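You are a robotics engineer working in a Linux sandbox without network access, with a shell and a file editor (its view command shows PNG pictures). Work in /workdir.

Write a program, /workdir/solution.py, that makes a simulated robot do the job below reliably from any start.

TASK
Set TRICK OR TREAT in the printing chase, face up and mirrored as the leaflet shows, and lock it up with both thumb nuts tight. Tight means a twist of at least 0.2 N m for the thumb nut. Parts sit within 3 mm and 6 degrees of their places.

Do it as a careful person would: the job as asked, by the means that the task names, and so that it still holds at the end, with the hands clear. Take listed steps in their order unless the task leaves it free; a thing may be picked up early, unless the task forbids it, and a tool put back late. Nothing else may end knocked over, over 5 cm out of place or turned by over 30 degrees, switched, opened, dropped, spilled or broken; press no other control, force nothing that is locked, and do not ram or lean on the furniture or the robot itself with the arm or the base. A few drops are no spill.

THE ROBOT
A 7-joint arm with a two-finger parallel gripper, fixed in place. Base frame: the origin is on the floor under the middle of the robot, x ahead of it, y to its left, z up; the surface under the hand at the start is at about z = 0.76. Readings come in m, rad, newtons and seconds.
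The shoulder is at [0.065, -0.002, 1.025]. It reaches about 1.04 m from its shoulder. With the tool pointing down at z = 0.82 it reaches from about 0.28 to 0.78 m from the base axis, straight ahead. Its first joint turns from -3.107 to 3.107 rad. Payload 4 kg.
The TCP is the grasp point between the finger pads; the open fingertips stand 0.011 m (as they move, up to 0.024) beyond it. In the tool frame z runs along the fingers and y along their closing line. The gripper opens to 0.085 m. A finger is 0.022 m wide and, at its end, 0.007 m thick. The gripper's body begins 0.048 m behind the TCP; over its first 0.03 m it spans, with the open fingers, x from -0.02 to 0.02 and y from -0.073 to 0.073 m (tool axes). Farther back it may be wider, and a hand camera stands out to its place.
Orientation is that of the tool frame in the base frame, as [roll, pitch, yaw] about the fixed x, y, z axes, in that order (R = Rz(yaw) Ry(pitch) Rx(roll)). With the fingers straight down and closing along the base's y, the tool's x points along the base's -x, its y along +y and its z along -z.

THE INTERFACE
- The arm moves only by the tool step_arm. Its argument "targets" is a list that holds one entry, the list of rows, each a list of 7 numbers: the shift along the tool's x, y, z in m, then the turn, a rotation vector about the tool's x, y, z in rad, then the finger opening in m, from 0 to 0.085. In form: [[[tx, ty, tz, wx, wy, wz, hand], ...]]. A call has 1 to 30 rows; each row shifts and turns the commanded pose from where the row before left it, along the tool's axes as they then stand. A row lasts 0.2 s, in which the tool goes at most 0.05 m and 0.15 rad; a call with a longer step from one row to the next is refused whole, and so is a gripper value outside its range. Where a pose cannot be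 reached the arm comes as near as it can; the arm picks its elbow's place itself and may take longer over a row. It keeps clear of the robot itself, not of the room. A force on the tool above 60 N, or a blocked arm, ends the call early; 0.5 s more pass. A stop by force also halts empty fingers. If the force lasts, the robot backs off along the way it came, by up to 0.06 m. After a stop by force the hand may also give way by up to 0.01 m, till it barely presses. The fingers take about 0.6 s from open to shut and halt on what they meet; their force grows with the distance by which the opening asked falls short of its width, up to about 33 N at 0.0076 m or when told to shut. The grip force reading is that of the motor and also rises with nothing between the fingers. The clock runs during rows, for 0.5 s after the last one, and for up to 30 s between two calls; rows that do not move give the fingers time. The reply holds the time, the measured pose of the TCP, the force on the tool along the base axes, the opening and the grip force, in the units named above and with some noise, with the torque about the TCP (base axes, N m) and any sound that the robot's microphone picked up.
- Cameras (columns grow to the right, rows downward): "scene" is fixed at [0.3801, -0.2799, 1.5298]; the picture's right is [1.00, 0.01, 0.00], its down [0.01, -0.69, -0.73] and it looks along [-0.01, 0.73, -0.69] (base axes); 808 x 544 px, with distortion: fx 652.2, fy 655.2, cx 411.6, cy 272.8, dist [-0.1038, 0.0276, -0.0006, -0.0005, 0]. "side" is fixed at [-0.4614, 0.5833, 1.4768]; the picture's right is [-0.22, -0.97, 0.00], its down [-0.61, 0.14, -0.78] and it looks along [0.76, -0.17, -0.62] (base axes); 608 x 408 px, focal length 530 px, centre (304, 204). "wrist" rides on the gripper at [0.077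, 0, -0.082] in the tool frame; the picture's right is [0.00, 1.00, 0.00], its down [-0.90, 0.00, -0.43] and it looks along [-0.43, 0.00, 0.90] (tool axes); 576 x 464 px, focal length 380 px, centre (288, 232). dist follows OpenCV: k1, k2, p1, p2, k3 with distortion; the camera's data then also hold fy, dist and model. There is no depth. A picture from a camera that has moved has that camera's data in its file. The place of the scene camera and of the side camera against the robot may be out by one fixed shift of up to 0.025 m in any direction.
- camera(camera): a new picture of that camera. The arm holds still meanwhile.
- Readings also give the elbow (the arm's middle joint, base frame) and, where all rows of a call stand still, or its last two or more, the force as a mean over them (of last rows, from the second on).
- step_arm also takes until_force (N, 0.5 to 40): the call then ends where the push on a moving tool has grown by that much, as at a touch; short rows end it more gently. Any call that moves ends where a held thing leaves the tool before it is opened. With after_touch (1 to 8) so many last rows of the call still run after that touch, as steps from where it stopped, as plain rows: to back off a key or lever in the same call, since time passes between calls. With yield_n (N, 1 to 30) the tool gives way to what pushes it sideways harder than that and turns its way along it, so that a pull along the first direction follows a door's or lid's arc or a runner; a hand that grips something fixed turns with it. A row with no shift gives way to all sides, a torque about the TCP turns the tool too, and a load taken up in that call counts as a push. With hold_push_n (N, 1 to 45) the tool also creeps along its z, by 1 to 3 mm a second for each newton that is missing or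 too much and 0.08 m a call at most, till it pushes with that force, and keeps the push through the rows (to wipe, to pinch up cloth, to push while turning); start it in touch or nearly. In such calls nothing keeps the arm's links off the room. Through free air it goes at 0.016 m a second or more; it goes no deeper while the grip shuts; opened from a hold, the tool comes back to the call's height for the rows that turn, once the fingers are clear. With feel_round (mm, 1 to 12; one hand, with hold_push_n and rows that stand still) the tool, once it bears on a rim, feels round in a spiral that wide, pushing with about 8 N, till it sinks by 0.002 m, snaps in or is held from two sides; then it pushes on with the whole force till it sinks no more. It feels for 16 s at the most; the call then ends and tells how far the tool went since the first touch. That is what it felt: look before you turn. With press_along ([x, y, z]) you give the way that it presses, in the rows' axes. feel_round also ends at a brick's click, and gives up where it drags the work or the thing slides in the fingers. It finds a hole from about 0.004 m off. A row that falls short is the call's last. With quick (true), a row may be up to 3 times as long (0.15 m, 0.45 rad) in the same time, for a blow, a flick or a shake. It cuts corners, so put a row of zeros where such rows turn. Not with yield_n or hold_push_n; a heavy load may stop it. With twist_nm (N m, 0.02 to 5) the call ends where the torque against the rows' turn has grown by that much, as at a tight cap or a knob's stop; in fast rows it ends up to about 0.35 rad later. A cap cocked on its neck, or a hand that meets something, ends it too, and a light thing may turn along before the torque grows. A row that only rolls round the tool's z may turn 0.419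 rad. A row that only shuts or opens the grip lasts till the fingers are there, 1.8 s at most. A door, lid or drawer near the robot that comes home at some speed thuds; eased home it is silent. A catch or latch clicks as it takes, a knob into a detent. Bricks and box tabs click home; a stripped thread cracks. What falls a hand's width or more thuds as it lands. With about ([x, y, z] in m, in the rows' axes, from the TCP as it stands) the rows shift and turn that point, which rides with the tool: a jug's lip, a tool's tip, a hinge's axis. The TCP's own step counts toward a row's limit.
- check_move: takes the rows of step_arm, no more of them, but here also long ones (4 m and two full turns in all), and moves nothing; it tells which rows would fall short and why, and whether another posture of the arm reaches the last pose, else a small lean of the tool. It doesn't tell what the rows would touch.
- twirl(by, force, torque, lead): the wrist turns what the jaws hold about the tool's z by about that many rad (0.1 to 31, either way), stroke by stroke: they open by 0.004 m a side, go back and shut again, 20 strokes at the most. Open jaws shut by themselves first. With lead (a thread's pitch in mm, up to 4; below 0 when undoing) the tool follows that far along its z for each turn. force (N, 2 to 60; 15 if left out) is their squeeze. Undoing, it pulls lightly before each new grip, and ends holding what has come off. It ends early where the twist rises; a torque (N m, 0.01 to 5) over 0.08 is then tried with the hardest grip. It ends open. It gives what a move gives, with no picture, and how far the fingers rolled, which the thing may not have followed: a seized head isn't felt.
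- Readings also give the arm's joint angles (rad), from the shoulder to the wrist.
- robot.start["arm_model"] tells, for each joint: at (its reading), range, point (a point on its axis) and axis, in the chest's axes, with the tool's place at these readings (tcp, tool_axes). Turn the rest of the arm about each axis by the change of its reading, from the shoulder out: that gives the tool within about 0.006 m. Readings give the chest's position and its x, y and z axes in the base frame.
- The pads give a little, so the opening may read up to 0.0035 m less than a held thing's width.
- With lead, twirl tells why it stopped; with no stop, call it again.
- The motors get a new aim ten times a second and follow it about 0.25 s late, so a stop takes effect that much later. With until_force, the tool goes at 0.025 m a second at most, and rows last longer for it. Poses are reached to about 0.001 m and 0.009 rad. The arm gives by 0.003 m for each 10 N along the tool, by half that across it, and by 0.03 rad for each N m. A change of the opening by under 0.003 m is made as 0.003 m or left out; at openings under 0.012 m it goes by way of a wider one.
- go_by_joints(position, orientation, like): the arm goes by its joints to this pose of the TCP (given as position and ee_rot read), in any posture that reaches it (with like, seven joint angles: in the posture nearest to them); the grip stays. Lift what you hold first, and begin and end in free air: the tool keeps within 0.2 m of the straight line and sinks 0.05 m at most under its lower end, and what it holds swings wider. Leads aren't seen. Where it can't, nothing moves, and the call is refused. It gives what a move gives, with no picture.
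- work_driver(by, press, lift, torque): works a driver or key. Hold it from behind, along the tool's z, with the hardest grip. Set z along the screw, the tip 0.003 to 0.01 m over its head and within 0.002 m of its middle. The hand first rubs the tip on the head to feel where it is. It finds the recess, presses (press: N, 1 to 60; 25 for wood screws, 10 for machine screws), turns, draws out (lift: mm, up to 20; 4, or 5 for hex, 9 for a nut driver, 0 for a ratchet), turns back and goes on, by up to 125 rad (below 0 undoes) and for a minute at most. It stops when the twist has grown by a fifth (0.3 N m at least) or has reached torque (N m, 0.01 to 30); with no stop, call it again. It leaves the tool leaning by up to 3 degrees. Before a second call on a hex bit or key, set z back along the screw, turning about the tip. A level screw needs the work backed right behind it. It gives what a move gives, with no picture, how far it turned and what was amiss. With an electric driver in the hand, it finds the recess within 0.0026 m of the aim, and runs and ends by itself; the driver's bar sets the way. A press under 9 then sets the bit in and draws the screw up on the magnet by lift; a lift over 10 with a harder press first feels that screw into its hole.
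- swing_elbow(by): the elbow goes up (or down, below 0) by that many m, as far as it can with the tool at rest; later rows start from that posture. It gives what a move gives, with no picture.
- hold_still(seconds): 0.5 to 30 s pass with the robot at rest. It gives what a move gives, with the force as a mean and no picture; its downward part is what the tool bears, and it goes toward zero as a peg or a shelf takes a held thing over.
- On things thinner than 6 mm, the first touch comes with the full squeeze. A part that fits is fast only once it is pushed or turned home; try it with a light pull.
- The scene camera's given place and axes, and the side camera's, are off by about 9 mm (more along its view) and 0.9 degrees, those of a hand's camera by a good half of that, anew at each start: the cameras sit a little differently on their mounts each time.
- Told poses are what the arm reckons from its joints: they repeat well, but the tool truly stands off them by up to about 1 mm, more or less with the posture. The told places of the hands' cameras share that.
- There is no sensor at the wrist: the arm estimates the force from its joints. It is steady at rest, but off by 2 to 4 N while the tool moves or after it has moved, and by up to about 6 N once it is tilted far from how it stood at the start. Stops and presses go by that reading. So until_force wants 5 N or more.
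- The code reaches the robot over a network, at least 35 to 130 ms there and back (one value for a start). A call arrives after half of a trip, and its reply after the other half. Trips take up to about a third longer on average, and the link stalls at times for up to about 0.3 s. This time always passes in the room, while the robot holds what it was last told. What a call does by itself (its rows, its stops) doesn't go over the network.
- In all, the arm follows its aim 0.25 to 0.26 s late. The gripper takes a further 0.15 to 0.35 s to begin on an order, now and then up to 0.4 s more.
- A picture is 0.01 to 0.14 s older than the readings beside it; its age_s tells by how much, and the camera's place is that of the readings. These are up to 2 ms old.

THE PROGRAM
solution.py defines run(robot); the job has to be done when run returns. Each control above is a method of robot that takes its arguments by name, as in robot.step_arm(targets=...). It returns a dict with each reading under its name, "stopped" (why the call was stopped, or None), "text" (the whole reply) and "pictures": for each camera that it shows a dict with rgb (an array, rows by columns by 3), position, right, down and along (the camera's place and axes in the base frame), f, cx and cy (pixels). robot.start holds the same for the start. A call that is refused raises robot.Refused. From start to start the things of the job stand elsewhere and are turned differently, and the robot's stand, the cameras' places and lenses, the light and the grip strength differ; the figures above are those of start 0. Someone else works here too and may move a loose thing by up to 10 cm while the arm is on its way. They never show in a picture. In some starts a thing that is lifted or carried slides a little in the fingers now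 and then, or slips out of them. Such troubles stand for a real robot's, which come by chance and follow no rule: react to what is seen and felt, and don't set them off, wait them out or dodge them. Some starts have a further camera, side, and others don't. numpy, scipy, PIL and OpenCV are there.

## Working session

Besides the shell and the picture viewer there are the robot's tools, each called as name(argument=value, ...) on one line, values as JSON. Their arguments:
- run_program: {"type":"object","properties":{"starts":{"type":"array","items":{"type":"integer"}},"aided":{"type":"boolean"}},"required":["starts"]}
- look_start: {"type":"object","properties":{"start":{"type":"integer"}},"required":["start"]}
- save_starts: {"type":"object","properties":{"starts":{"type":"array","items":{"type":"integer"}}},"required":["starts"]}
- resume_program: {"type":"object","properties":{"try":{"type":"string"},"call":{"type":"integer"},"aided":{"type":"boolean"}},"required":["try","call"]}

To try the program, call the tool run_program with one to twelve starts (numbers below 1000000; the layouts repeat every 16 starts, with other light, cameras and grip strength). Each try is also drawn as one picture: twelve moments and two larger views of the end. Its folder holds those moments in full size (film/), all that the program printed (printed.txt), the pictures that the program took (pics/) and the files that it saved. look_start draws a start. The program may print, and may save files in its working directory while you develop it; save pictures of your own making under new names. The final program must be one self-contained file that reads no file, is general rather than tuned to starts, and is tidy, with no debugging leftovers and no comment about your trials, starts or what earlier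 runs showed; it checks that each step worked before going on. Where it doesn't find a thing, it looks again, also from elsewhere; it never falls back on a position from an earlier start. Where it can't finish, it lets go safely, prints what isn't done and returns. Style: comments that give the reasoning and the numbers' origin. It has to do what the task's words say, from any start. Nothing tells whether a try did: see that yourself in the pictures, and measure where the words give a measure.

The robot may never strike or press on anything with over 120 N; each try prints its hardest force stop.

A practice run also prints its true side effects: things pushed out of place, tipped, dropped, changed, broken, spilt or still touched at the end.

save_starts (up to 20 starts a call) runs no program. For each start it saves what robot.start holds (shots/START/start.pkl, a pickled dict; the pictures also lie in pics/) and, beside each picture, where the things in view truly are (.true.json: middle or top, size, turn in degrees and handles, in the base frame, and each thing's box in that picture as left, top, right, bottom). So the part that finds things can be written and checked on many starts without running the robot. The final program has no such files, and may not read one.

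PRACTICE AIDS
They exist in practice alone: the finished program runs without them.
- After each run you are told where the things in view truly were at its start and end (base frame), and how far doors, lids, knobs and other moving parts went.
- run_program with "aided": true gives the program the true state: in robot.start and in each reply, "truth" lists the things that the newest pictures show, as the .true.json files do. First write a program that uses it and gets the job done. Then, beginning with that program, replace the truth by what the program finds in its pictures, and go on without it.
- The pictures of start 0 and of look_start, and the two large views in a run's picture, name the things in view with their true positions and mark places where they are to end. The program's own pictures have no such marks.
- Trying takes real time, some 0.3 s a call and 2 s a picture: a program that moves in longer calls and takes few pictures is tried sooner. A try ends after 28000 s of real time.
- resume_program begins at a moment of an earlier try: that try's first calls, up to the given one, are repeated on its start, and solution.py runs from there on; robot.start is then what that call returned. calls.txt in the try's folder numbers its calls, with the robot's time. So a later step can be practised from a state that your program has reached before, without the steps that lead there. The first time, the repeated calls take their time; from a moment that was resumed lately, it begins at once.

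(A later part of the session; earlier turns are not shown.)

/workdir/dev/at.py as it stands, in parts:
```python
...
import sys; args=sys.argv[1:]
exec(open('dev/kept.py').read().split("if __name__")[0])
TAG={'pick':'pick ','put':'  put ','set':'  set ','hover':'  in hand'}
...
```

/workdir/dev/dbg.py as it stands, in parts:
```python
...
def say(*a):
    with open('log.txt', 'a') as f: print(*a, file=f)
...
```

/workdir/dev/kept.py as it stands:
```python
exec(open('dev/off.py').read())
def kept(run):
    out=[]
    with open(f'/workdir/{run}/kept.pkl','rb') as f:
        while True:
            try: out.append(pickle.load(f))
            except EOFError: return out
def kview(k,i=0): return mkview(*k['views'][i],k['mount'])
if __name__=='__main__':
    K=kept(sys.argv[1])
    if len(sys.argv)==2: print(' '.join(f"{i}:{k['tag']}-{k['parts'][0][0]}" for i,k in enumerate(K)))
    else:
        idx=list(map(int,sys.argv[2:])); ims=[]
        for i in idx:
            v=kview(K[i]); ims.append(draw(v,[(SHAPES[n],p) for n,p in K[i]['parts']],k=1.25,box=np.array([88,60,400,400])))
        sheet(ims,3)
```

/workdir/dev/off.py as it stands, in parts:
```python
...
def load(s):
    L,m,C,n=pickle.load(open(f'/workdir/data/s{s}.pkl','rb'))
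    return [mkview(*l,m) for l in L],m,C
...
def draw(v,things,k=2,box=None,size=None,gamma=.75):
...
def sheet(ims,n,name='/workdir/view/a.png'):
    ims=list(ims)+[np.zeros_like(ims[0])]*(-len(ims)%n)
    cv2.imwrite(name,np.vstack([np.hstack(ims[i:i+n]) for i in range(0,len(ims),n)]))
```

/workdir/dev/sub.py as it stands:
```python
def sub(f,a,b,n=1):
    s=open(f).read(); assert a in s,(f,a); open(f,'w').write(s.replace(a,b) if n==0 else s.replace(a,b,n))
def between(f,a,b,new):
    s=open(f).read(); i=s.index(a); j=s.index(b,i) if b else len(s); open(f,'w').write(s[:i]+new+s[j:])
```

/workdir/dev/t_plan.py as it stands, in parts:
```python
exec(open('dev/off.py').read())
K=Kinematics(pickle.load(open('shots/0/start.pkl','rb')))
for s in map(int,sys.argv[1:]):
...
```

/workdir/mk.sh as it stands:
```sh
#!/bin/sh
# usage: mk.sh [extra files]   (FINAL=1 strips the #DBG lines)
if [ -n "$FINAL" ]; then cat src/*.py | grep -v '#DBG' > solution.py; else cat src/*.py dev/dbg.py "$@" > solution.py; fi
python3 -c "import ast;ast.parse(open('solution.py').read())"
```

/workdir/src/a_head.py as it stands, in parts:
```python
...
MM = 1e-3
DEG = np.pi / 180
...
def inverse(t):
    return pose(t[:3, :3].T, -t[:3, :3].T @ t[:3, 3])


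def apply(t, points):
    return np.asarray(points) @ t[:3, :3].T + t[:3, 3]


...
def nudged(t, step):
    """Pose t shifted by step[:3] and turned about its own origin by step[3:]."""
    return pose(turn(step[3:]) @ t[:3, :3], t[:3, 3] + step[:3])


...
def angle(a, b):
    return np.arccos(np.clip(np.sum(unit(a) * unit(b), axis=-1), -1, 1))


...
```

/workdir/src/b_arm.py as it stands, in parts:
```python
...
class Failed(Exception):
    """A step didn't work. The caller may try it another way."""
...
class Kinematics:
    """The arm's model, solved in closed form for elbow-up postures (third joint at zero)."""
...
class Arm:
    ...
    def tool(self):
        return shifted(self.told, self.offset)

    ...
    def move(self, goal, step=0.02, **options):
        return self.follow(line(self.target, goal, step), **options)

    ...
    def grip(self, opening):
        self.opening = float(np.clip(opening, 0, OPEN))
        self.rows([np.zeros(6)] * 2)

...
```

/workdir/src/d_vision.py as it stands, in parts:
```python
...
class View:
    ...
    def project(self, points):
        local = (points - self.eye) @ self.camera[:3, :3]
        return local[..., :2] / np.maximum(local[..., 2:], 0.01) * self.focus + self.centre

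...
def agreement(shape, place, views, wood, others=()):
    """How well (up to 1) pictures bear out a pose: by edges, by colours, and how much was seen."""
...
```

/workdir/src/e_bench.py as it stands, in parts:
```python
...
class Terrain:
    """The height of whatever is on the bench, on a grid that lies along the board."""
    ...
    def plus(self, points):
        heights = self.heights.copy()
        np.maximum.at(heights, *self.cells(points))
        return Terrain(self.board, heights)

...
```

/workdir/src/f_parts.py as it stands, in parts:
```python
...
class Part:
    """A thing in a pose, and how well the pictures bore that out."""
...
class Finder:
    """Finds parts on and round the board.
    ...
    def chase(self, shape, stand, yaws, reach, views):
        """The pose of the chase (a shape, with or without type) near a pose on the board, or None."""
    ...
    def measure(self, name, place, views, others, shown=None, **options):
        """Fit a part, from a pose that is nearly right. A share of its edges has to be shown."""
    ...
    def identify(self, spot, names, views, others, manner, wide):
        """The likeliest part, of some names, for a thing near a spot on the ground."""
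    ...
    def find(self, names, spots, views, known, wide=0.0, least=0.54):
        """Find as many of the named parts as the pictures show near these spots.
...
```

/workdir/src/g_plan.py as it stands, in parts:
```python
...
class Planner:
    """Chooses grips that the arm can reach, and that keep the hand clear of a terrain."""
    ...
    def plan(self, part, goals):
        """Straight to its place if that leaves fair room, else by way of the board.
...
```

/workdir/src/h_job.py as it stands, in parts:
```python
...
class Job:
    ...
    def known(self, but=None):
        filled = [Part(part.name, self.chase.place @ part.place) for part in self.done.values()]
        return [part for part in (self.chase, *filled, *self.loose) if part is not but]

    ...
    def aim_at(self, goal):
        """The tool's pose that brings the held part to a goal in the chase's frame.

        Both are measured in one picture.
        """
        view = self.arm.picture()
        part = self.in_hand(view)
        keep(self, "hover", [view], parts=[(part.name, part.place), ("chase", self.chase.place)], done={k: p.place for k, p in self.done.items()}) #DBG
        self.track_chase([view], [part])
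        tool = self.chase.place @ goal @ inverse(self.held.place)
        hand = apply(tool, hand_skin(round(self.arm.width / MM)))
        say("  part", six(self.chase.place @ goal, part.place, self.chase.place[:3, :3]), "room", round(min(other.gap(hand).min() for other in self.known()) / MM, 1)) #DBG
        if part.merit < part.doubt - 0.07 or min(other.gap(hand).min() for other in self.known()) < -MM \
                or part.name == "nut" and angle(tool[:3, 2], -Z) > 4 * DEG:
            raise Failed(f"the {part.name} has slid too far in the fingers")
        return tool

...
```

View /workdir/view/a.png

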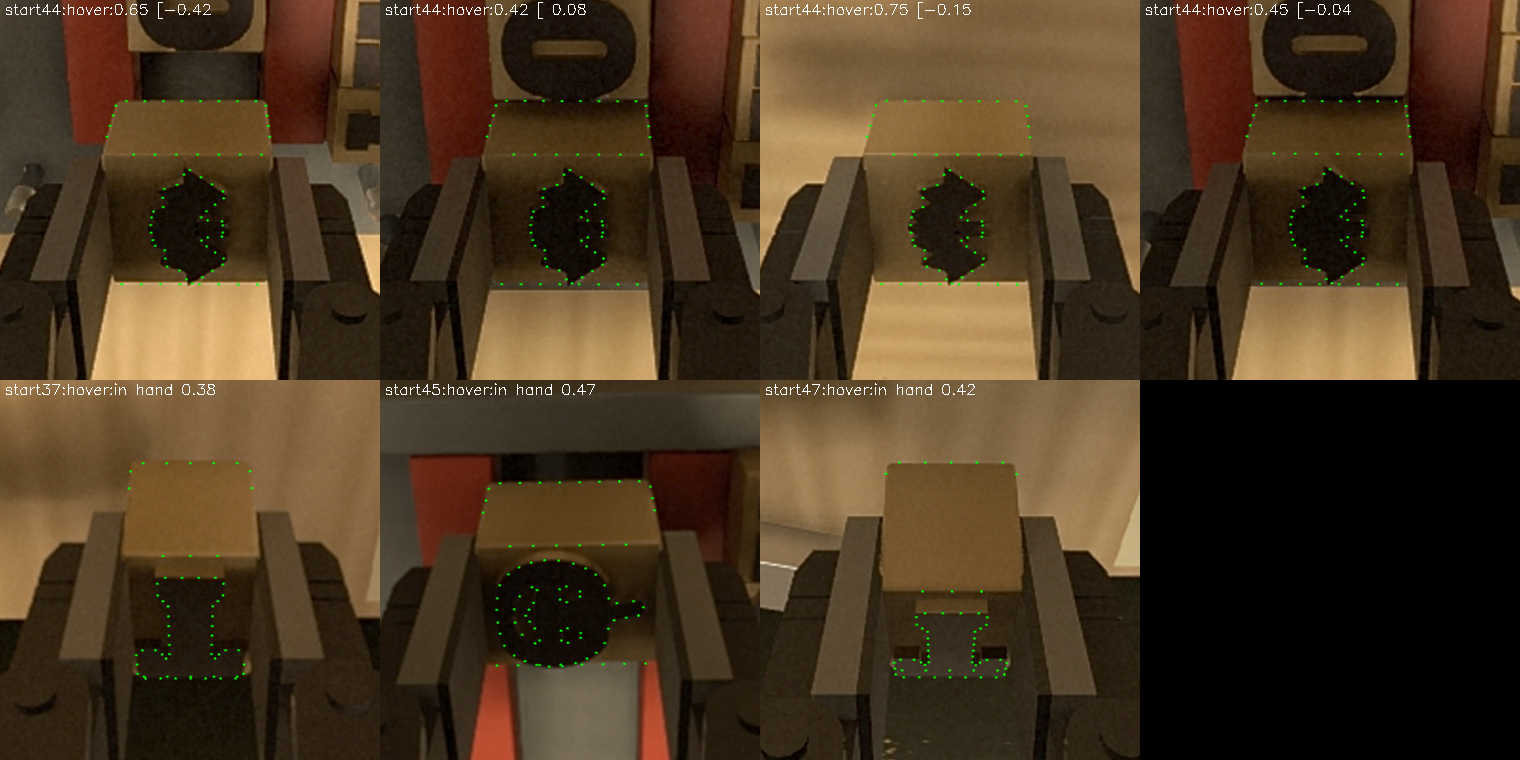

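```bash
cd /workdir && export OMP_NUM_THREADS=1 OPENCV_FOR_THREADS_NUM=1; cat > /tmp/e.py <<'E'
exec(open('dev/sub.py').read())
f='src/h_job.py'
sub(f,'''        if part.merit < part.doubt - 0.07 or min(''','''        # In the fingers' shadow, a true fit's merit can be as low as 0.4.
        if part.merit < 0.3 or min(''')
E
python3 /tmp/e.py
cat > dev/m_drop.py <<'E'

# practice harness: drops parts over the chase, to exercise the recovery
_run = run
def run(robot):
    rng = np.random.default_rng(int(abs(robot.start['pictures']['scene']['position'][0]) * 1e6))
    dropped = {}
    aim_at = Job.aim_at
    def dropping(self, goal):
        arm, n = self.arm, len(self.done)
        if n not in dropped and arm.tool[2, 3] - self.chase.place[2, 3] > 0.02:
            dropped[n] = True
            if rng.random() < (0.8 if n >= 16 or n < 2 else 0.3):
                off = self.chase.place[:3, :3] @ [rng.uniform(-0.05, 0.015), rng.uniform(-0.03, 0.03), rng.uniform(0.004, 0.02)] * rng.choice([0.3, 1])
                arm.move(nudged(arm.target, np.r_[off, rng.normal(0, 0.12, 3)]))
                opening, arm.gripped = arm.opening, None
                arm.grip(arm.width + 0.012); arm.grip(opening); arm.aim = arm.told
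                say("INJECT drop", self.held.name, (apply(inverse(self.chase.place), apply(arm.tool, self.held.middle)) / MM).round())
                raise Failed("the part slipped out of the fingers")
        return aim_at(self, goal)
    Job.aim_at = dropping
    _run(robot)
E
./mk.sh dev/m_drop.py
```

```text
(no output)
```

run_program(starts=[0,2,11,16,18], aided=true)

```text
start 0: the program ran to its end; ended at 689 s after 356 calls; force stops 0; side effects: none; picture: runs/023_start0/film.png
truly, at the start (base frame, m): spacing bar middle [0.571, 0.183, 0.773], turned 46.0 degrees; spacing bar middle [0.669, 0.326, 0.772], turned 88.0 degrees; wood letter block middle [0.421, 0.57, 0.775], turned -168.0 degrees; wood letter block middle [0.146, 0.544, 0.778], turned -103.0 degrees; wood letter block middle [0.232, 0.574, 0.778], turned 101.0 degrees; wood letter block middle [0.51, 0.377, 0.778], turned 65.0 degrees; wood letter block middle [0.293, 0.371, 0.778], turned -144.0 degrees; pumpkin block middle [0.523, 0.224, 0.778], turned 164.0 degrees; wood letter block middle [0.088, 0.554, 0.776], turned 128.0 degrees; wood letter block middle [0.223, 0.511, 0.778], turned 50.0 degrees; bat block middle [0.498, 0.469, 0.778], turned 62.0 degrees; wood letter block middle [0.074, 0.758, 0.772], turned -63.0 degrees; wood letter block middle [0.273, 0.673, 0.778], turned -8.0 degrees; wood letter block middle [0.607, 0.256, 0.778], turned 21.0 degrees; wood letter block middle [0.2, 0.444, 0.777], turned -72.0 degrees; wood letter block middle [0.556, 0.352, 0.778], turned 143.0 degrees
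truly, at the end (base frame, m): spacing bar middle [0.351, 0.497, 0.788], turned -46.0 degrees; spacing bar middle [0.473, 0.305, 0.773], turned 0.0 degrees; wood letter block middle [0.422, 0.57, 0.775], turned -168.0 degrees; wood letter block middle [0.146, 0.544, 0.778], turned -103.0 degrees; wood letter block middle [0.232, 0.574, 0.778], turned 101.0 degrees; wood letter block middle [0.51, 0.377, 0.778], turned 65.0 degrees; wood letter block middle [0.293, 0.371, 0.778], turned -144.0 degrees; pumpkin block middle [0.523, 0.224, 0.778], turned 164.0 degrees; wood letter block middle [0.088, 0.554, 0.776], turned 128.0 degrees; wood letter block middle [0.223, 0.511, 0.778], turned 50.0 degrees; bat block middle [0.498, 0.47, 0.778], turned 62.0 degrees; wood letter block middle [0.074, 0.758, 0.772], turned -63.0 degrees; wood letter block middle [0.273, 0.673, 0.778], turned -8.0 degrees; wood letter block middle [0.607, 0.256, 0.778], turned 21.0 degrees; wood letter block middle [0.2, 0.444, 0.777], turned -72.0 degrees; wood letter block middle [0.556, 0.352, 0.778], turned 143.0 degrees
Trying again: the fingers met something on their way to the bar.
Trying again: the part slipped out of the fingers.
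Trying again: the bar has slid too far in the fingers.
Trying again: the bar has slid too far in the fingers.
Trying again: the bar has slid too far in the fingers.
Trying again: the bar has slid too far in the fingers.
Trying again: the bar has slid too far in the fingers.
Trying again: the bar has slid too far in the fingers.
Not finished: the bar has slid too far in the fingers. Still to do: bar, bar, K, C, I, R, T, pumpkin, R, O, bat, T, A, E, R, T, lock, nut, nut.

start 2: the program ran to its end; ended at 1421 s after 760 calls; force stops 0; side effects: none; picture: runs/023_start2/film.png
truly, at the start (base frame, m): spacing bar middle [0.667, 0.318, 0.772], turned 158.0 degrees; spacing bar middle [0.485, 0.223, 0.773], turned 135.0 degrees; wood letter block middle [0.267, 0.479, 0.778], turned 16.0 degrees; wood letter block middle [0.109, 0.659, 0.778], turned 146.0 degrees; wood letter block middle [0.208, 0.461, 0.778], turned 179.0 degrees; wood letter block middle [0.542, 0.247, 0.778], turned -69.0 degrees; wood letter block middle [0.444, 0.527, 0.778], turned 167.0 degrees; pumpkin block middle [0.272, 0.366, 0.775], turned -142.0 degrees; wood letter block middle [0.045, 0.665, 0.772], turned -53.0 degrees; wood letter block middle [0.674, 0.185, 0.776], turned 21.0 degrees; bat block middle [0.274, 0.591, 0.778], turned -103.0 degrees; wood letter block middle [0.069, 0.711, 0.772], turned 149.0 degrees; wood letter block middle [0.27, 0.662, 0.778], turned -127.0 degrees; wood letter block middle [0.424, 0.295, 0.778], turned 107.0 degrees; wood letter block middle [0.282, 0.719, 0.772], turned -64.0 degrees; wood letter block middle [0.377, 0.591, 0.778], turned 102.0 degrees
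truly, at the end (base frame, m): spacing bar middle [0.359, 0.421, 0.78], turned 135.0 degrees; spacing bar middle [0.392, 0.455, 0.78], turned 135.0 degrees; wood letter block middle [0.381, 0.498, 0.788], turned -45.0 degrees; wood letter block middle [0.397, 0.483, 0.788], turned -45.0 degrees; wood letter block middle [0.409, 0.471, 0.788], turned 134.0 degrees; wood letter block middle [0.365, 0.448, 0.788], turned -45.0 degrees; wood letter block middle [0.325, 0.421, 0.791], turned 44.0 degrees; pumpkin block middle [0.349, 0.465, 0.788], turned -45.0 degrees; wood letter block middle [0.421, 0.458, 0.788], turned -46.0 degrees; wood letter block middle [0.381, 0.432, 0.788], turned 135.0 degrees; bat block middle [0.4, 0.414, 0.788], turned -45.0 degrees; wood letter block middle [0.436, 0.443, 0.788], turned -46.0 degrees; wood letter block middle [0.27, 0.662, 0.778], turned -127.0 degrees; wood letter block middle [0.423, 0.295, 0.778], turned 107.0 degrees; wood letter block middle [0.282, 0.719, 0.772], turned -64.0 degrees; wood letter block middle [0.225, 0.516, 0.778], turned 0.0 degrees
Trying again: the part slipped out of the fingers.
Trying again: the part slipped out of the fingers.
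Trying again: the part slipped out of the fingers.
Trying again: the part slipped out of the fingers.
Trying again: the part slipped out of the fingers.
Trying again: the T has slid too far in the fingers.
Trying again: the T has slid too far in the fingers.
Trying again: the T has slid too far in the fingers.
Trying again: the T has slid too far in the fingers.
Trying again: the T has slid too far in the fingers.
Trying again: the T has slid too far in the fingers.
Not finished: the T has slid too far in the fingers. Still to do: T, A, E, R, T, lock, nut, nut.

start 11: the program ran to its end; ended at 908 s after 436 calls; force stops 0; side effects: none; picture: runs/023_start11/film.png
truly, at the start (base frame, m): spacing bar middle [0.577, -0.068, 0.773], turned 9.0 degrees; spacing bar middle [0.672, -0.052, 0.773], turned -98.0 degrees; wood letter block middle [0.466, 0.183, 0.778], turned 158.0 degrees; wood letter block middle [0.467, 0.443, 0.778], turned -173.0 degrees; wood letter block middle [0.515, 0.559, 0.775], turned -28.0 degrees; wood letter block middle [0.456, -0.034, 0.777], turned -137.0 degrees; wood letter block middle [0.57, 0.297, 0.778], turned 158.0 degrees; pumpkin block middle [0.588, -0.005, 0.778], turned 20.0 degrees; wood letter block middle [0.455, 0.4, 0.776], turned 86.0 degrees; wood letter block middle [0.688, 0.235, 0.778], turned -168.0 degrees; bat block middle [0.63, 0.071, 0.778], turned -110.0 degrees; wood letter block middle [0.618, 0.398, 0.778], turned 0.0 degrees; wood letter block middle [0.698, 0.379, 0.776], turned -121.0 degrees; wood letter block middle [0.682, -0.183, 0.778], turned -80.0 degrees; wood letter block middle [0.461, 0.091, 0.778], turned 66.0 degrees; wood letter block middle [0.58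, 0.053, 0.778], turned -76.0 degrees
truly, at the end (base frame, m): spacing bar middle [0.552, 0.194, 0.78], turned 90.0 degrees; spacing bar middle [0.598, 0.194, 0.78], turned -90.0 degrees; wood letter block middle [0.621, 0.232, 0.788], turned -90.0 degrees; wood letter block middle [0.622, 0.199, 0.791], turned 180.0 degrees; wood letter block middle [0.515, 0.559, 0.775], turned -28.0 degrees; wood letter block middle [0.456, -0.034, 0.777], turned -138.0 degrees; wood letter block middle [0.57, 0.297, 0.778], turned 158.0 degrees; pumpkin block middle [0.588, -0.005, 0.778], turned 20.0 degrees; wood letter block middle [0.454, 0.4, 0.776], turned 87.0 degrees; wood letter block middle [0.688, 0.235, 0.778], turned -168.0 degrees; bat block middle [0.63, 0.071, 0.778], turned -110.0 degrees; wood letter block middle [0.618, 0.398, 0.778], turned 0.0 degrees; wood letter block middle [0.698, 0.379, 0.776], turned -121.0 degrees; wood letter block middle [0.682, -0.183, 0.778], turned -80.0 degrees; wood letter block middle [0.461, 0.091, 0.778], turned 66.0 degrees; wood letter block middle [0.58, 0.053, 0.778], turned -76.0 degrees
Trying again: the part slipped out of the fingers.
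Trying again: the part slipped out of the fingers.
Trying again: the part slipped out of the fingers.
Trying again: there is no way to take the C.
Trying again: there is no way to take the C.
Trying again: there is no way to take the C.
Trying again: there is no way to take the C.
Trying again: there is no way to take the C.
Trying again: there is no way to take the C.
Not finished: there is no way to take the C. Still to do: C, I, R, T, pumpkin, R, O, bat, T, A, E, R, T, lock, nut, nut.

start 16: the program ran to its end; ended at 611 s after 329 calls; force stops 0; side effects: none; picture: runs/023_start16/film.png
truly, at the start (base frame, m): spacing bar middle [0.571, 0.182, 0.773], turned 46.0 degrees; spacing bar middle [0.669, 0.326, 0.772], turned 88.0 degrees; wood letter block middle [0.422, 0.569, 0.775], turned -168.0 degrees; wood letter block middle [0.146, 0.544, 0.778], turned -103.0 degrees; wood letter block middle [0.233, 0.573, 0.778], turned 101.0 degrees; wood letter block middle [0.51, 0.377, 0.778], turned 65.0 degrees; wood letter block middle [0.293, 0.371, 0.778], turned -144.0 degrees; pumpkin block middle [0.523, 0.223, 0.778], turned 164.0 degrees; wood letter block middle [0.089, 0.554, 0.776], turned 128.0 degrees; wood letter block middle [0.223, 0.511, 0.778], turned 49.0 degrees; bat block middle [0.499, 0.469, 0.778], turned 62.0 degrees; wood letter block middle [0.074, 0.758, 0.772], turned -63.0 degrees; wood letter block middle [0.274, 0.672, 0.778], turned -8.0 degrees; wood letter block middle [0.607, 0.256, 0.778], turned 21.0 degrees; wood letter block middle [0.2, 0.444, 0.777], turned -72.0 degrees; wood letter block middle [0.556, 0.351, 0.778], turned 143.0 degrees
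truly, at the end (base frame, m): spacing bar middle [0.342, 0.487, 0.79], turned -47.0 degrees; spacing bar middle [0.474, 0.304, 0.773], turned 0.0 degrees; wood letter block middle [0.422, 0.569, 0.775], turned -168.0 degrees; wood letter block middle [0.146, 0.544, 0.778], turned -103.0 degrees; wood letter block middle [0.233, 0.573, 0.778], turned 101.0 degrees; wood letter block middle [0.51, 0.377, 0.778], turned 65.0 degrees; wood letter block middle [0.293, 0.371, 0.778], turned -144.0 degrees; pumpkin block middle [0.523, 0.223, 0.778], turned 164.0 degrees; wood letter block middle [0.088, 0.554, 0.776], turned 128.0 degrees; wood letter block middle [0.223, 0.511, 0.778], turned 50.0 degrees; bat block middle [0.499, 0.469, 0.778], turned 62.0 degrees; wood letter block middle [0.074, 0.758, 0.772], turned -63.0 degrees; wood letter block middle [0.274, 0.672, 0.778], turned -8.0 degrees; wood letter block middle [0.607, 0.256, 0.778], turned 21.0 degrees; wood letter block middle [0.2, 0.444, 0.777], turned -72.0 degrees; wood letter block middle [0.556, 0.351, 0.778], turned 143.0 degrees
Trying again: the part slipped out of the fingers.
Trying again: the bar has slid too far in the fingers.
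Trying again: the bar has slid too far in the fingers.
Trying again: the bar has slid too far in the fingers.
Trying again: the bar has slid too far in the fingers.
Trying again: the bar has slid too far in the fingers.
Trying again: the bar has slid too far in the fingers.
Not finished: the bar has slid too far in the fingers. Still to do: bar, bar, K, C, I, R, T, pumpkin, R, O, bat, T, A, E, R, T, lock, nut, nut.

start 18: the program ran to its end; ended at 842 s after 394 calls; force stops 0; side effects: none; picture: runs/023_start18/film.png
truly, at the start (base frame, m): spacing bar middle [0.667, 0.318, 0.772], turned 158.0 degrees; spacing bar middle [0.485, 0.223, 0.773], turned 135.0 degrees; wood letter block middle [0.267, 0.479, 0.778], turned 16.0 degrees; wood letter block middle [0.109, 0.659, 0.778], turned 146.0 degrees; wood letter block middle [0.208, 0.461, 0.778], turned 179.0 degrees; wood letter block middle [0.542, 0.247, 0.778], turned -69.0 degrees; wood letter block middle [0.444, 0.527, 0.778], turned 167.0 degrees; pumpkin block middle [0.272, 0.366, 0.775], turned -142.0 degrees; wood letter block middle [0.045, 0.665, 0.772], turned -53.0 degrees; wood letter block middle [0.674, 0.185, 0.776], turned 21.0 degrees; bat block middle [0.274, 0.591, 0.778], turned -103.0 degrees; wood letter block middle [0.069, 0.711, 0.772], turned 149.0 degrees; wood letter block middle [0.27, 0.662, 0.778], turned -127.0 degrees; wood letter block middle [0.424, 0.295, 0.778], turned 107.0 degrees; wood letter block middle [0.282, 0.719, 0.772], turned -64.0 degrees; wood letter block middle [0.377, 0.591, 0.778], turned 102.0 degrees
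truly, at the end (base frame, m): spacing bar middle [0.615, 0.267, 0.773], turned 60.0 degrees; spacing bar middle [0.368, 0.474, 0.792], turned -26.0 degrees; wood letter block middle [0.267, 0.479, 0.778], turned 16.0 degrees; wood letter block middle [0.109, 0.659, 0.778], turned 147.0 degrees; wood letter block middle [0.208, 0.461, 0.778], turned 180.0 degrees; wood letter block middle [0.542, 0.247, 0.778], turned -69.0 degrees; wood letter block middle [0.444, 0.527, 0.778], turned 167.0 degrees; pumpkin block middle [0.272, 0.366, 0.775], turned -142.0 degrees; wood letter block middle [0.045, 0.665, 0.772], turned -53.0 degrees; wood letter block middle [0.674, 0.185, 0.776], turned 22.0 degrees; bat block middle [0.274, 0.591, 0.778], turned -103.0 degrees; wood letter block middle [0.069, 0.711, 0.772], turned 149.0 degrees; wood letter block middle [0.27, 0.662, 0.778], turned -126.0 degrees; wood letter block middle [0.424, 0.295, 0.778], turned 107.0 degrees; wood letter block middle [0.282, 0.719, 0.772], turned -64.0 degrees; wood letter block middle [0.377, 0.591, 0.778], turned 102.0 degrees
Trying again: the part slipped out of the fingers.
Trying again: the bar has slid too far in the fingers.
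Trying again: the bar has slid too far in the fingers.
Trying again: the bar has slid too far in the fingers.
Trying again: the bar has slid too far in the fingers.
Trying again: the bar has slid too far in the fingers.
Trying again: the bar has slid too far in the fingers.
Not finished: the bar has slid too far in the fingers. Still to do: bar, bar, K, C, I, R, T, pumpkin, R, O, bat, T, A, E, R, T, lock, nut, nut.
```

```bash
cd /workdir && export OMP_NUM_THREADS=1 OPENCV_FOR_THREADS_NUM=1; for s in 0 2 11 16 18; do echo == $s; grep -h "INJECT\|^close\|^stock\|adopted\|FAILED\|^pick" runs/023_start$s/log.txt | grep -A4 "INJECT\|met some" | cut -c1-150 | grep -v slipped; done; cat > dev/t_close.py <<'E'
# t_close.py run:n ...  shows the n-th close inspection and the planner's view of what it finds
import sys; args=sys.argv[1:]
exec(open('dev/kept.py').read().split("if __name__")[0])
K=Kinematics(pickle.load(open('shots/0/start.pkl','rb'))); ims=[]
for a in args:
    run,n=a.split(':'); k=[k for k in kept('runs/'+run) if k['tag']=='close'][int(n)]
    V=[kview(k,i) for i in range(len(k['views']))]; known=[Part(*p) for p in k['known']]
    st=pickle.load(open(sorted(glob.glob(f'runs/{run}/state*.pkl'))[0],'rb')); board=st['board']
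    F=Finder.__new__(Finder); F.board,F.wood=board,st['wood']; t=time.time()
    found=F.find(k['missing'],[k['spot']],V,known,wide=.012,least=.68); C=known[0].place
    for p in found:
        T=Terrain(board,st['bench'].astype(np.float32)).plus(np.vstack([q.crust for q in known])); t1=time.time()
        pl=Planner(K,T).plan(p,[])
        print(a,p.name,round(p.merit,2),(apply(inverse(C),p.middle)/MM).round(),(C[:3,:3].T@p.place[:3,:3]).T.round(1).tolist(),'%.0fs %.0fs'%(t1-t,time.time()-t1),pl and (pl.width,pl.opening,round(angle((p.place@pl.approach)[:3,2],-Z)/DEG)))
    if not found: print(a,'nothing',k['missing'])
    c=found[0].middle if found else k['spot']+.02*Z
    ims+=[draw(v,[(p.shape,p.place) for p in found],k=300/220,box=np.r_[v.project(c)-110,220,220]) for v in V[1:]]
sheet(ims,6 if len(ims)>3 else 3)
E
rm -f view/a.png; python3 dev/t_close.py 023_start11:-1 023_start2:4
```

```text
== 0
FAILED the fingers met something on their way to the bar #65 t=134
close: [('bar', 0.82, 0, array([396., -60.,  -3.]))] 4 #80 t=158
pick bar lean 0 last True tilt 0 t=168 #84 seen bar 0.93 [ 0.53  0.28 -0.16 -0.04  0.04  0.08]
INJECT drop bar [43. 24. 50.]
close: [('bar', 0.85, 9, array([43., 24., 13.]))] 4 #120 t=247
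pick bar lean 4 last True tilt 2 t=259 #122 seen bar 0.92 [ 0.47  0.15 -0.04 -0.   -0.    0.22]
FAILED the bar has slid too far in the fingers #131 t=273
== 2
INJECT drop bar [49. 24. 52.]
close: [('bar', 0.81, 0, array([57., 31.,  8.]))] 4 #96 t=190
pick bar lean 0 last True tilt 0 t=202 #101 seen bar 0.95 [-0.27  0.23 -0.08 -0.05 -0.04  0.01]
pick bar lean 9 last True tilt 11 t=237 #122 seen bar 0.91 [ 1.14 -0.46  0.11 -0.03  0.01 -0.18]
INJECT drop bar [ 54. -20.  52.]
close: [('bar', 0.71, 0, array([ 57., -20.,   8.]))] 4 #152 t=292
pick bar lean 0 last True tilt 0 t=312 #161 seen bar 0.9 [-0.29  0.65 -0.05 -0.05 -0.09  0.18]
pick K lean 0 last True tilt 0 t=347 #183 seen K 0.9 [ 0.48  0.43 -0.05  0.02 -0.05  0.01]
--
INJECT drop C [31. 51. 56.]
close: [('C', 0.76, 105, array([43., 55., 18.]))] 4 #234 t=435
pick C lean 105 last False tilt 33 t=455 #237 seen C 0.66 [-0.38  0.37 -0.06 -0.    0.05  0.92]
close: [('C', 0.73, 90, array([-84., -23.,   0.]))] 4 #262 t=501
--
INJECT drop T [  5. -40.  55.]
close: [('T', 0.71, 157, array([ 26., -48.,  16.]))] 4 #519 t=956
pick T lean 1 last True tilt 1 t=984 #526 seen T 0.87 [-0.3   0.48  0.03 -0.04 -0.01 -0.11]
FAILED the T has slid too far in the fingers #539 t=1008
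== 11
INJECT drop bar [44. 11. 59.]
close: [('bar', 0.85, 7, array([44., 12., 14.]))] 4 #97 t=196
pick bar lean 7 last True tilt 7 t=214 #101 seen bar 0.93 [ 0.23  0.28 -0.06 -0.04  0.01 -0.1 ]
pick bar lean 13 last False tilt 13 t=252 #124 seen bar 0.76 [-0.61  0.51 -0.09  0.01  0.02  0.21]
--
INJECT drop bar [ 54. -31.  56.]
close: [('bar', 0.81, 0, array([ 55., -35.,   8.]))] 4 #182 t=362
pick bar lean 0 last True tilt 0 t=372 #186 seen bar 0.95 [-0.07  0.4  -0.04 -0.04 -0.02 -0.08]
pick K lean 1 last True tilt 2 t=412 #209 seen K 0.76 [-0.35  0.1  -0.04 -0.02 -0.06  0.02]
--
INJECT drop C [31. 50. 54.]
close: [('C', 0.8, 89, array([44., 47., 15.]))] 4 #265 t=508
FAILED there is no way to take the C #265 t=508
close: [] 4 #280 t=547
== 16
INJECT drop bar [41.  9. 53.]
close: [('bar', 0.82, 8, array([42., 11., 13.]))] 4 #99 t=200
pick bar lean 4 last True tilt 2 t=211 #101 seen bar 0.89 [ 0.1  -0.31 -0.09 -0.01  0.01  0.28]
FAILED the bar has slid too far in the fingers #110 t=224
== 18
INJECT drop bar [13. 19. 58.]
close: [('bar', 0.82, 10, array([19., 21., 16.]))] 4 #96 t=203
pick bar lean 10 last True tilt 12 t=220 #99 seen bar 0.9 [-0.08  0.4   0.02 -0.03 -0.    0.13]
FAILED the bar has slid too far in the fingers #110 t=243
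023_start11:-1 nothing ['C']
023_start2:4 C 0.75 [-66. -37.   1.] [[0.9, 0.5, 0.0], [-0.5, 0.9, -0.0], [-0.0, 0.0, 1.0]] 0s 0s (np.float64(0.019000000000000006), np.float64(0.031000000000000007), 0)
```

View /workdir/view/a.png

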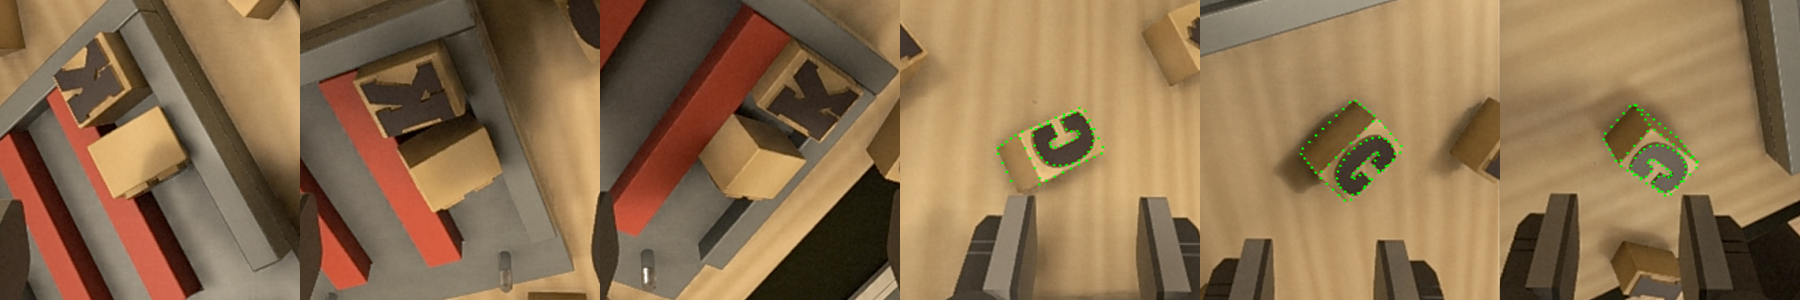

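```bash
cd /workdir && export OMP_NUM_THREADS=1 OPENCV_FOR_THREADS_NUM=1; grep "^close" runs/023_start11/log.txt | cut -c1-80; grep "^stock" runs/023_start11/log.txt | cut -c1-30;  python3 dev/t_close.py 023_start11:3 023_start11:4 023_start11:5 023_start11:6
```

```text
close: [('bar', 0.85, 7, array([44., 12., 14.]))] 4 #97 t=196
close: [('bar', 0.77, 0, array([339., -50.,  -4.]))] 4 #150 t=301
close: [('bar', 0.81, 0, array([ 55., -35.,   8.]))] 4 #182 t=362
close: [('C', 0.8, 89, array([44., 47., 15.]))] 4 #265 t=508
close: [] 4 #280 t=547
close: [] 4 #308 t=612
close: [] 4 #336 t=676
close: [] 4 #364 t=741
close: [] 4 #392 t=803
close: [] 4 #420 t=864
stock: missing [] [('bat', 0.8
stock: missing [] [('bat', 0.8
stock: missing [] [('bat', 0.8
stock: missing [] [('bat', 0.8
stock: missing [] [('bat', 0.8
stock: missing [] [('bat', 0.8
stock: missing [] [('bat', 0.8
023_start11:3 C 0.8 [44. 47. 15.] [[0.0, -0.4, -0.9], [0.0, 0.9, -0.4], [1.0, -0.0, 0.0]] 10s 2s None
023_start11:4 nothing ['C']
023_start11:5 nothing ['C']
023_start11:6 nothing ['C']
```

View /workdir/view/a.png

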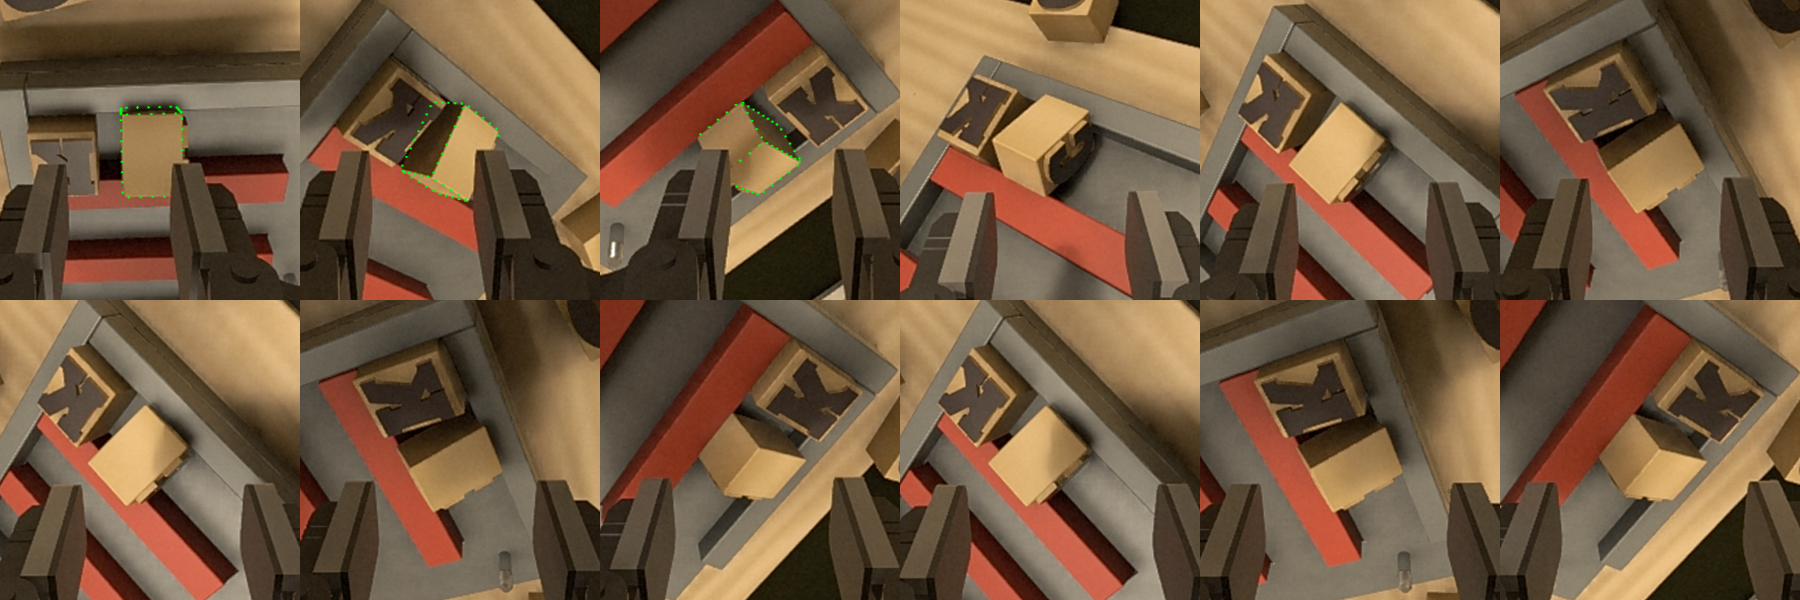

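```bash
cd /workdir && export OMP_NUM_THREADS=1 OPENCV_FOR_THREADS_NUM=1; cat > /tmp/v.py <<'E'
exec(open('dev/kept.py').read().split("if __name__")[0])
run='023_start11'; A=[k for k in kept('runs/'+run) if k['tag']=='close']
st=pickle.load(open(sorted(glob.glob(f'runs/{run}/state*.pkl'))[0],'rb')); board=st['board']
F=Finder.__new__(Finder); F.board,F.wood=board,st['wood']
k=A[3]; V=[kview(k,i) for i in range(4)]; known=[Part(*p) for p in k['known']]; C=known[0].place
true=F.find(k['missing'],[k['spot']],V,known,wide=.012,least=.68)[0]
for k in A[4:7]:
    V=[kview(k,i) for i in range(4)]
    p=F.measure('C',true.place,V,known); print('true',round(p.merit,2),np.round(agreement(p.shape,p.place,V,F.wood,[(q.shape,q.place) for q in known]),2))
    for m in range(3):
        p=F.identify(k['spot'],['C'],V,known,m,.012); print(m,round(p.merit,2),(apply(inverse(C),p.middle)/MM).round(),round(p.lean/DEG))
E
python3 /tmp/v.py
```

```text
true 0.67 [0.72 0.6  2.11]
0 0.41 [17. 41.  4.] 25
1 0.41 [17. 41.  4.] 25
2 0.67 [45. 48. 15.] 90
true 0.65 [0.72 0.55 2.09]
0 0.2 [18. 42.  2.] 12
1 0.34 [51. 53.  8.] 70
2 0.65 [45. 47. 15.] 89
true 0.66 [0.71 0.57 2.09]
0 0.24 [17. 45.  1.] 7
1 0.46 [46. 52.  8.] 98
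2 0.66 [45. 47. 15.] 89
```

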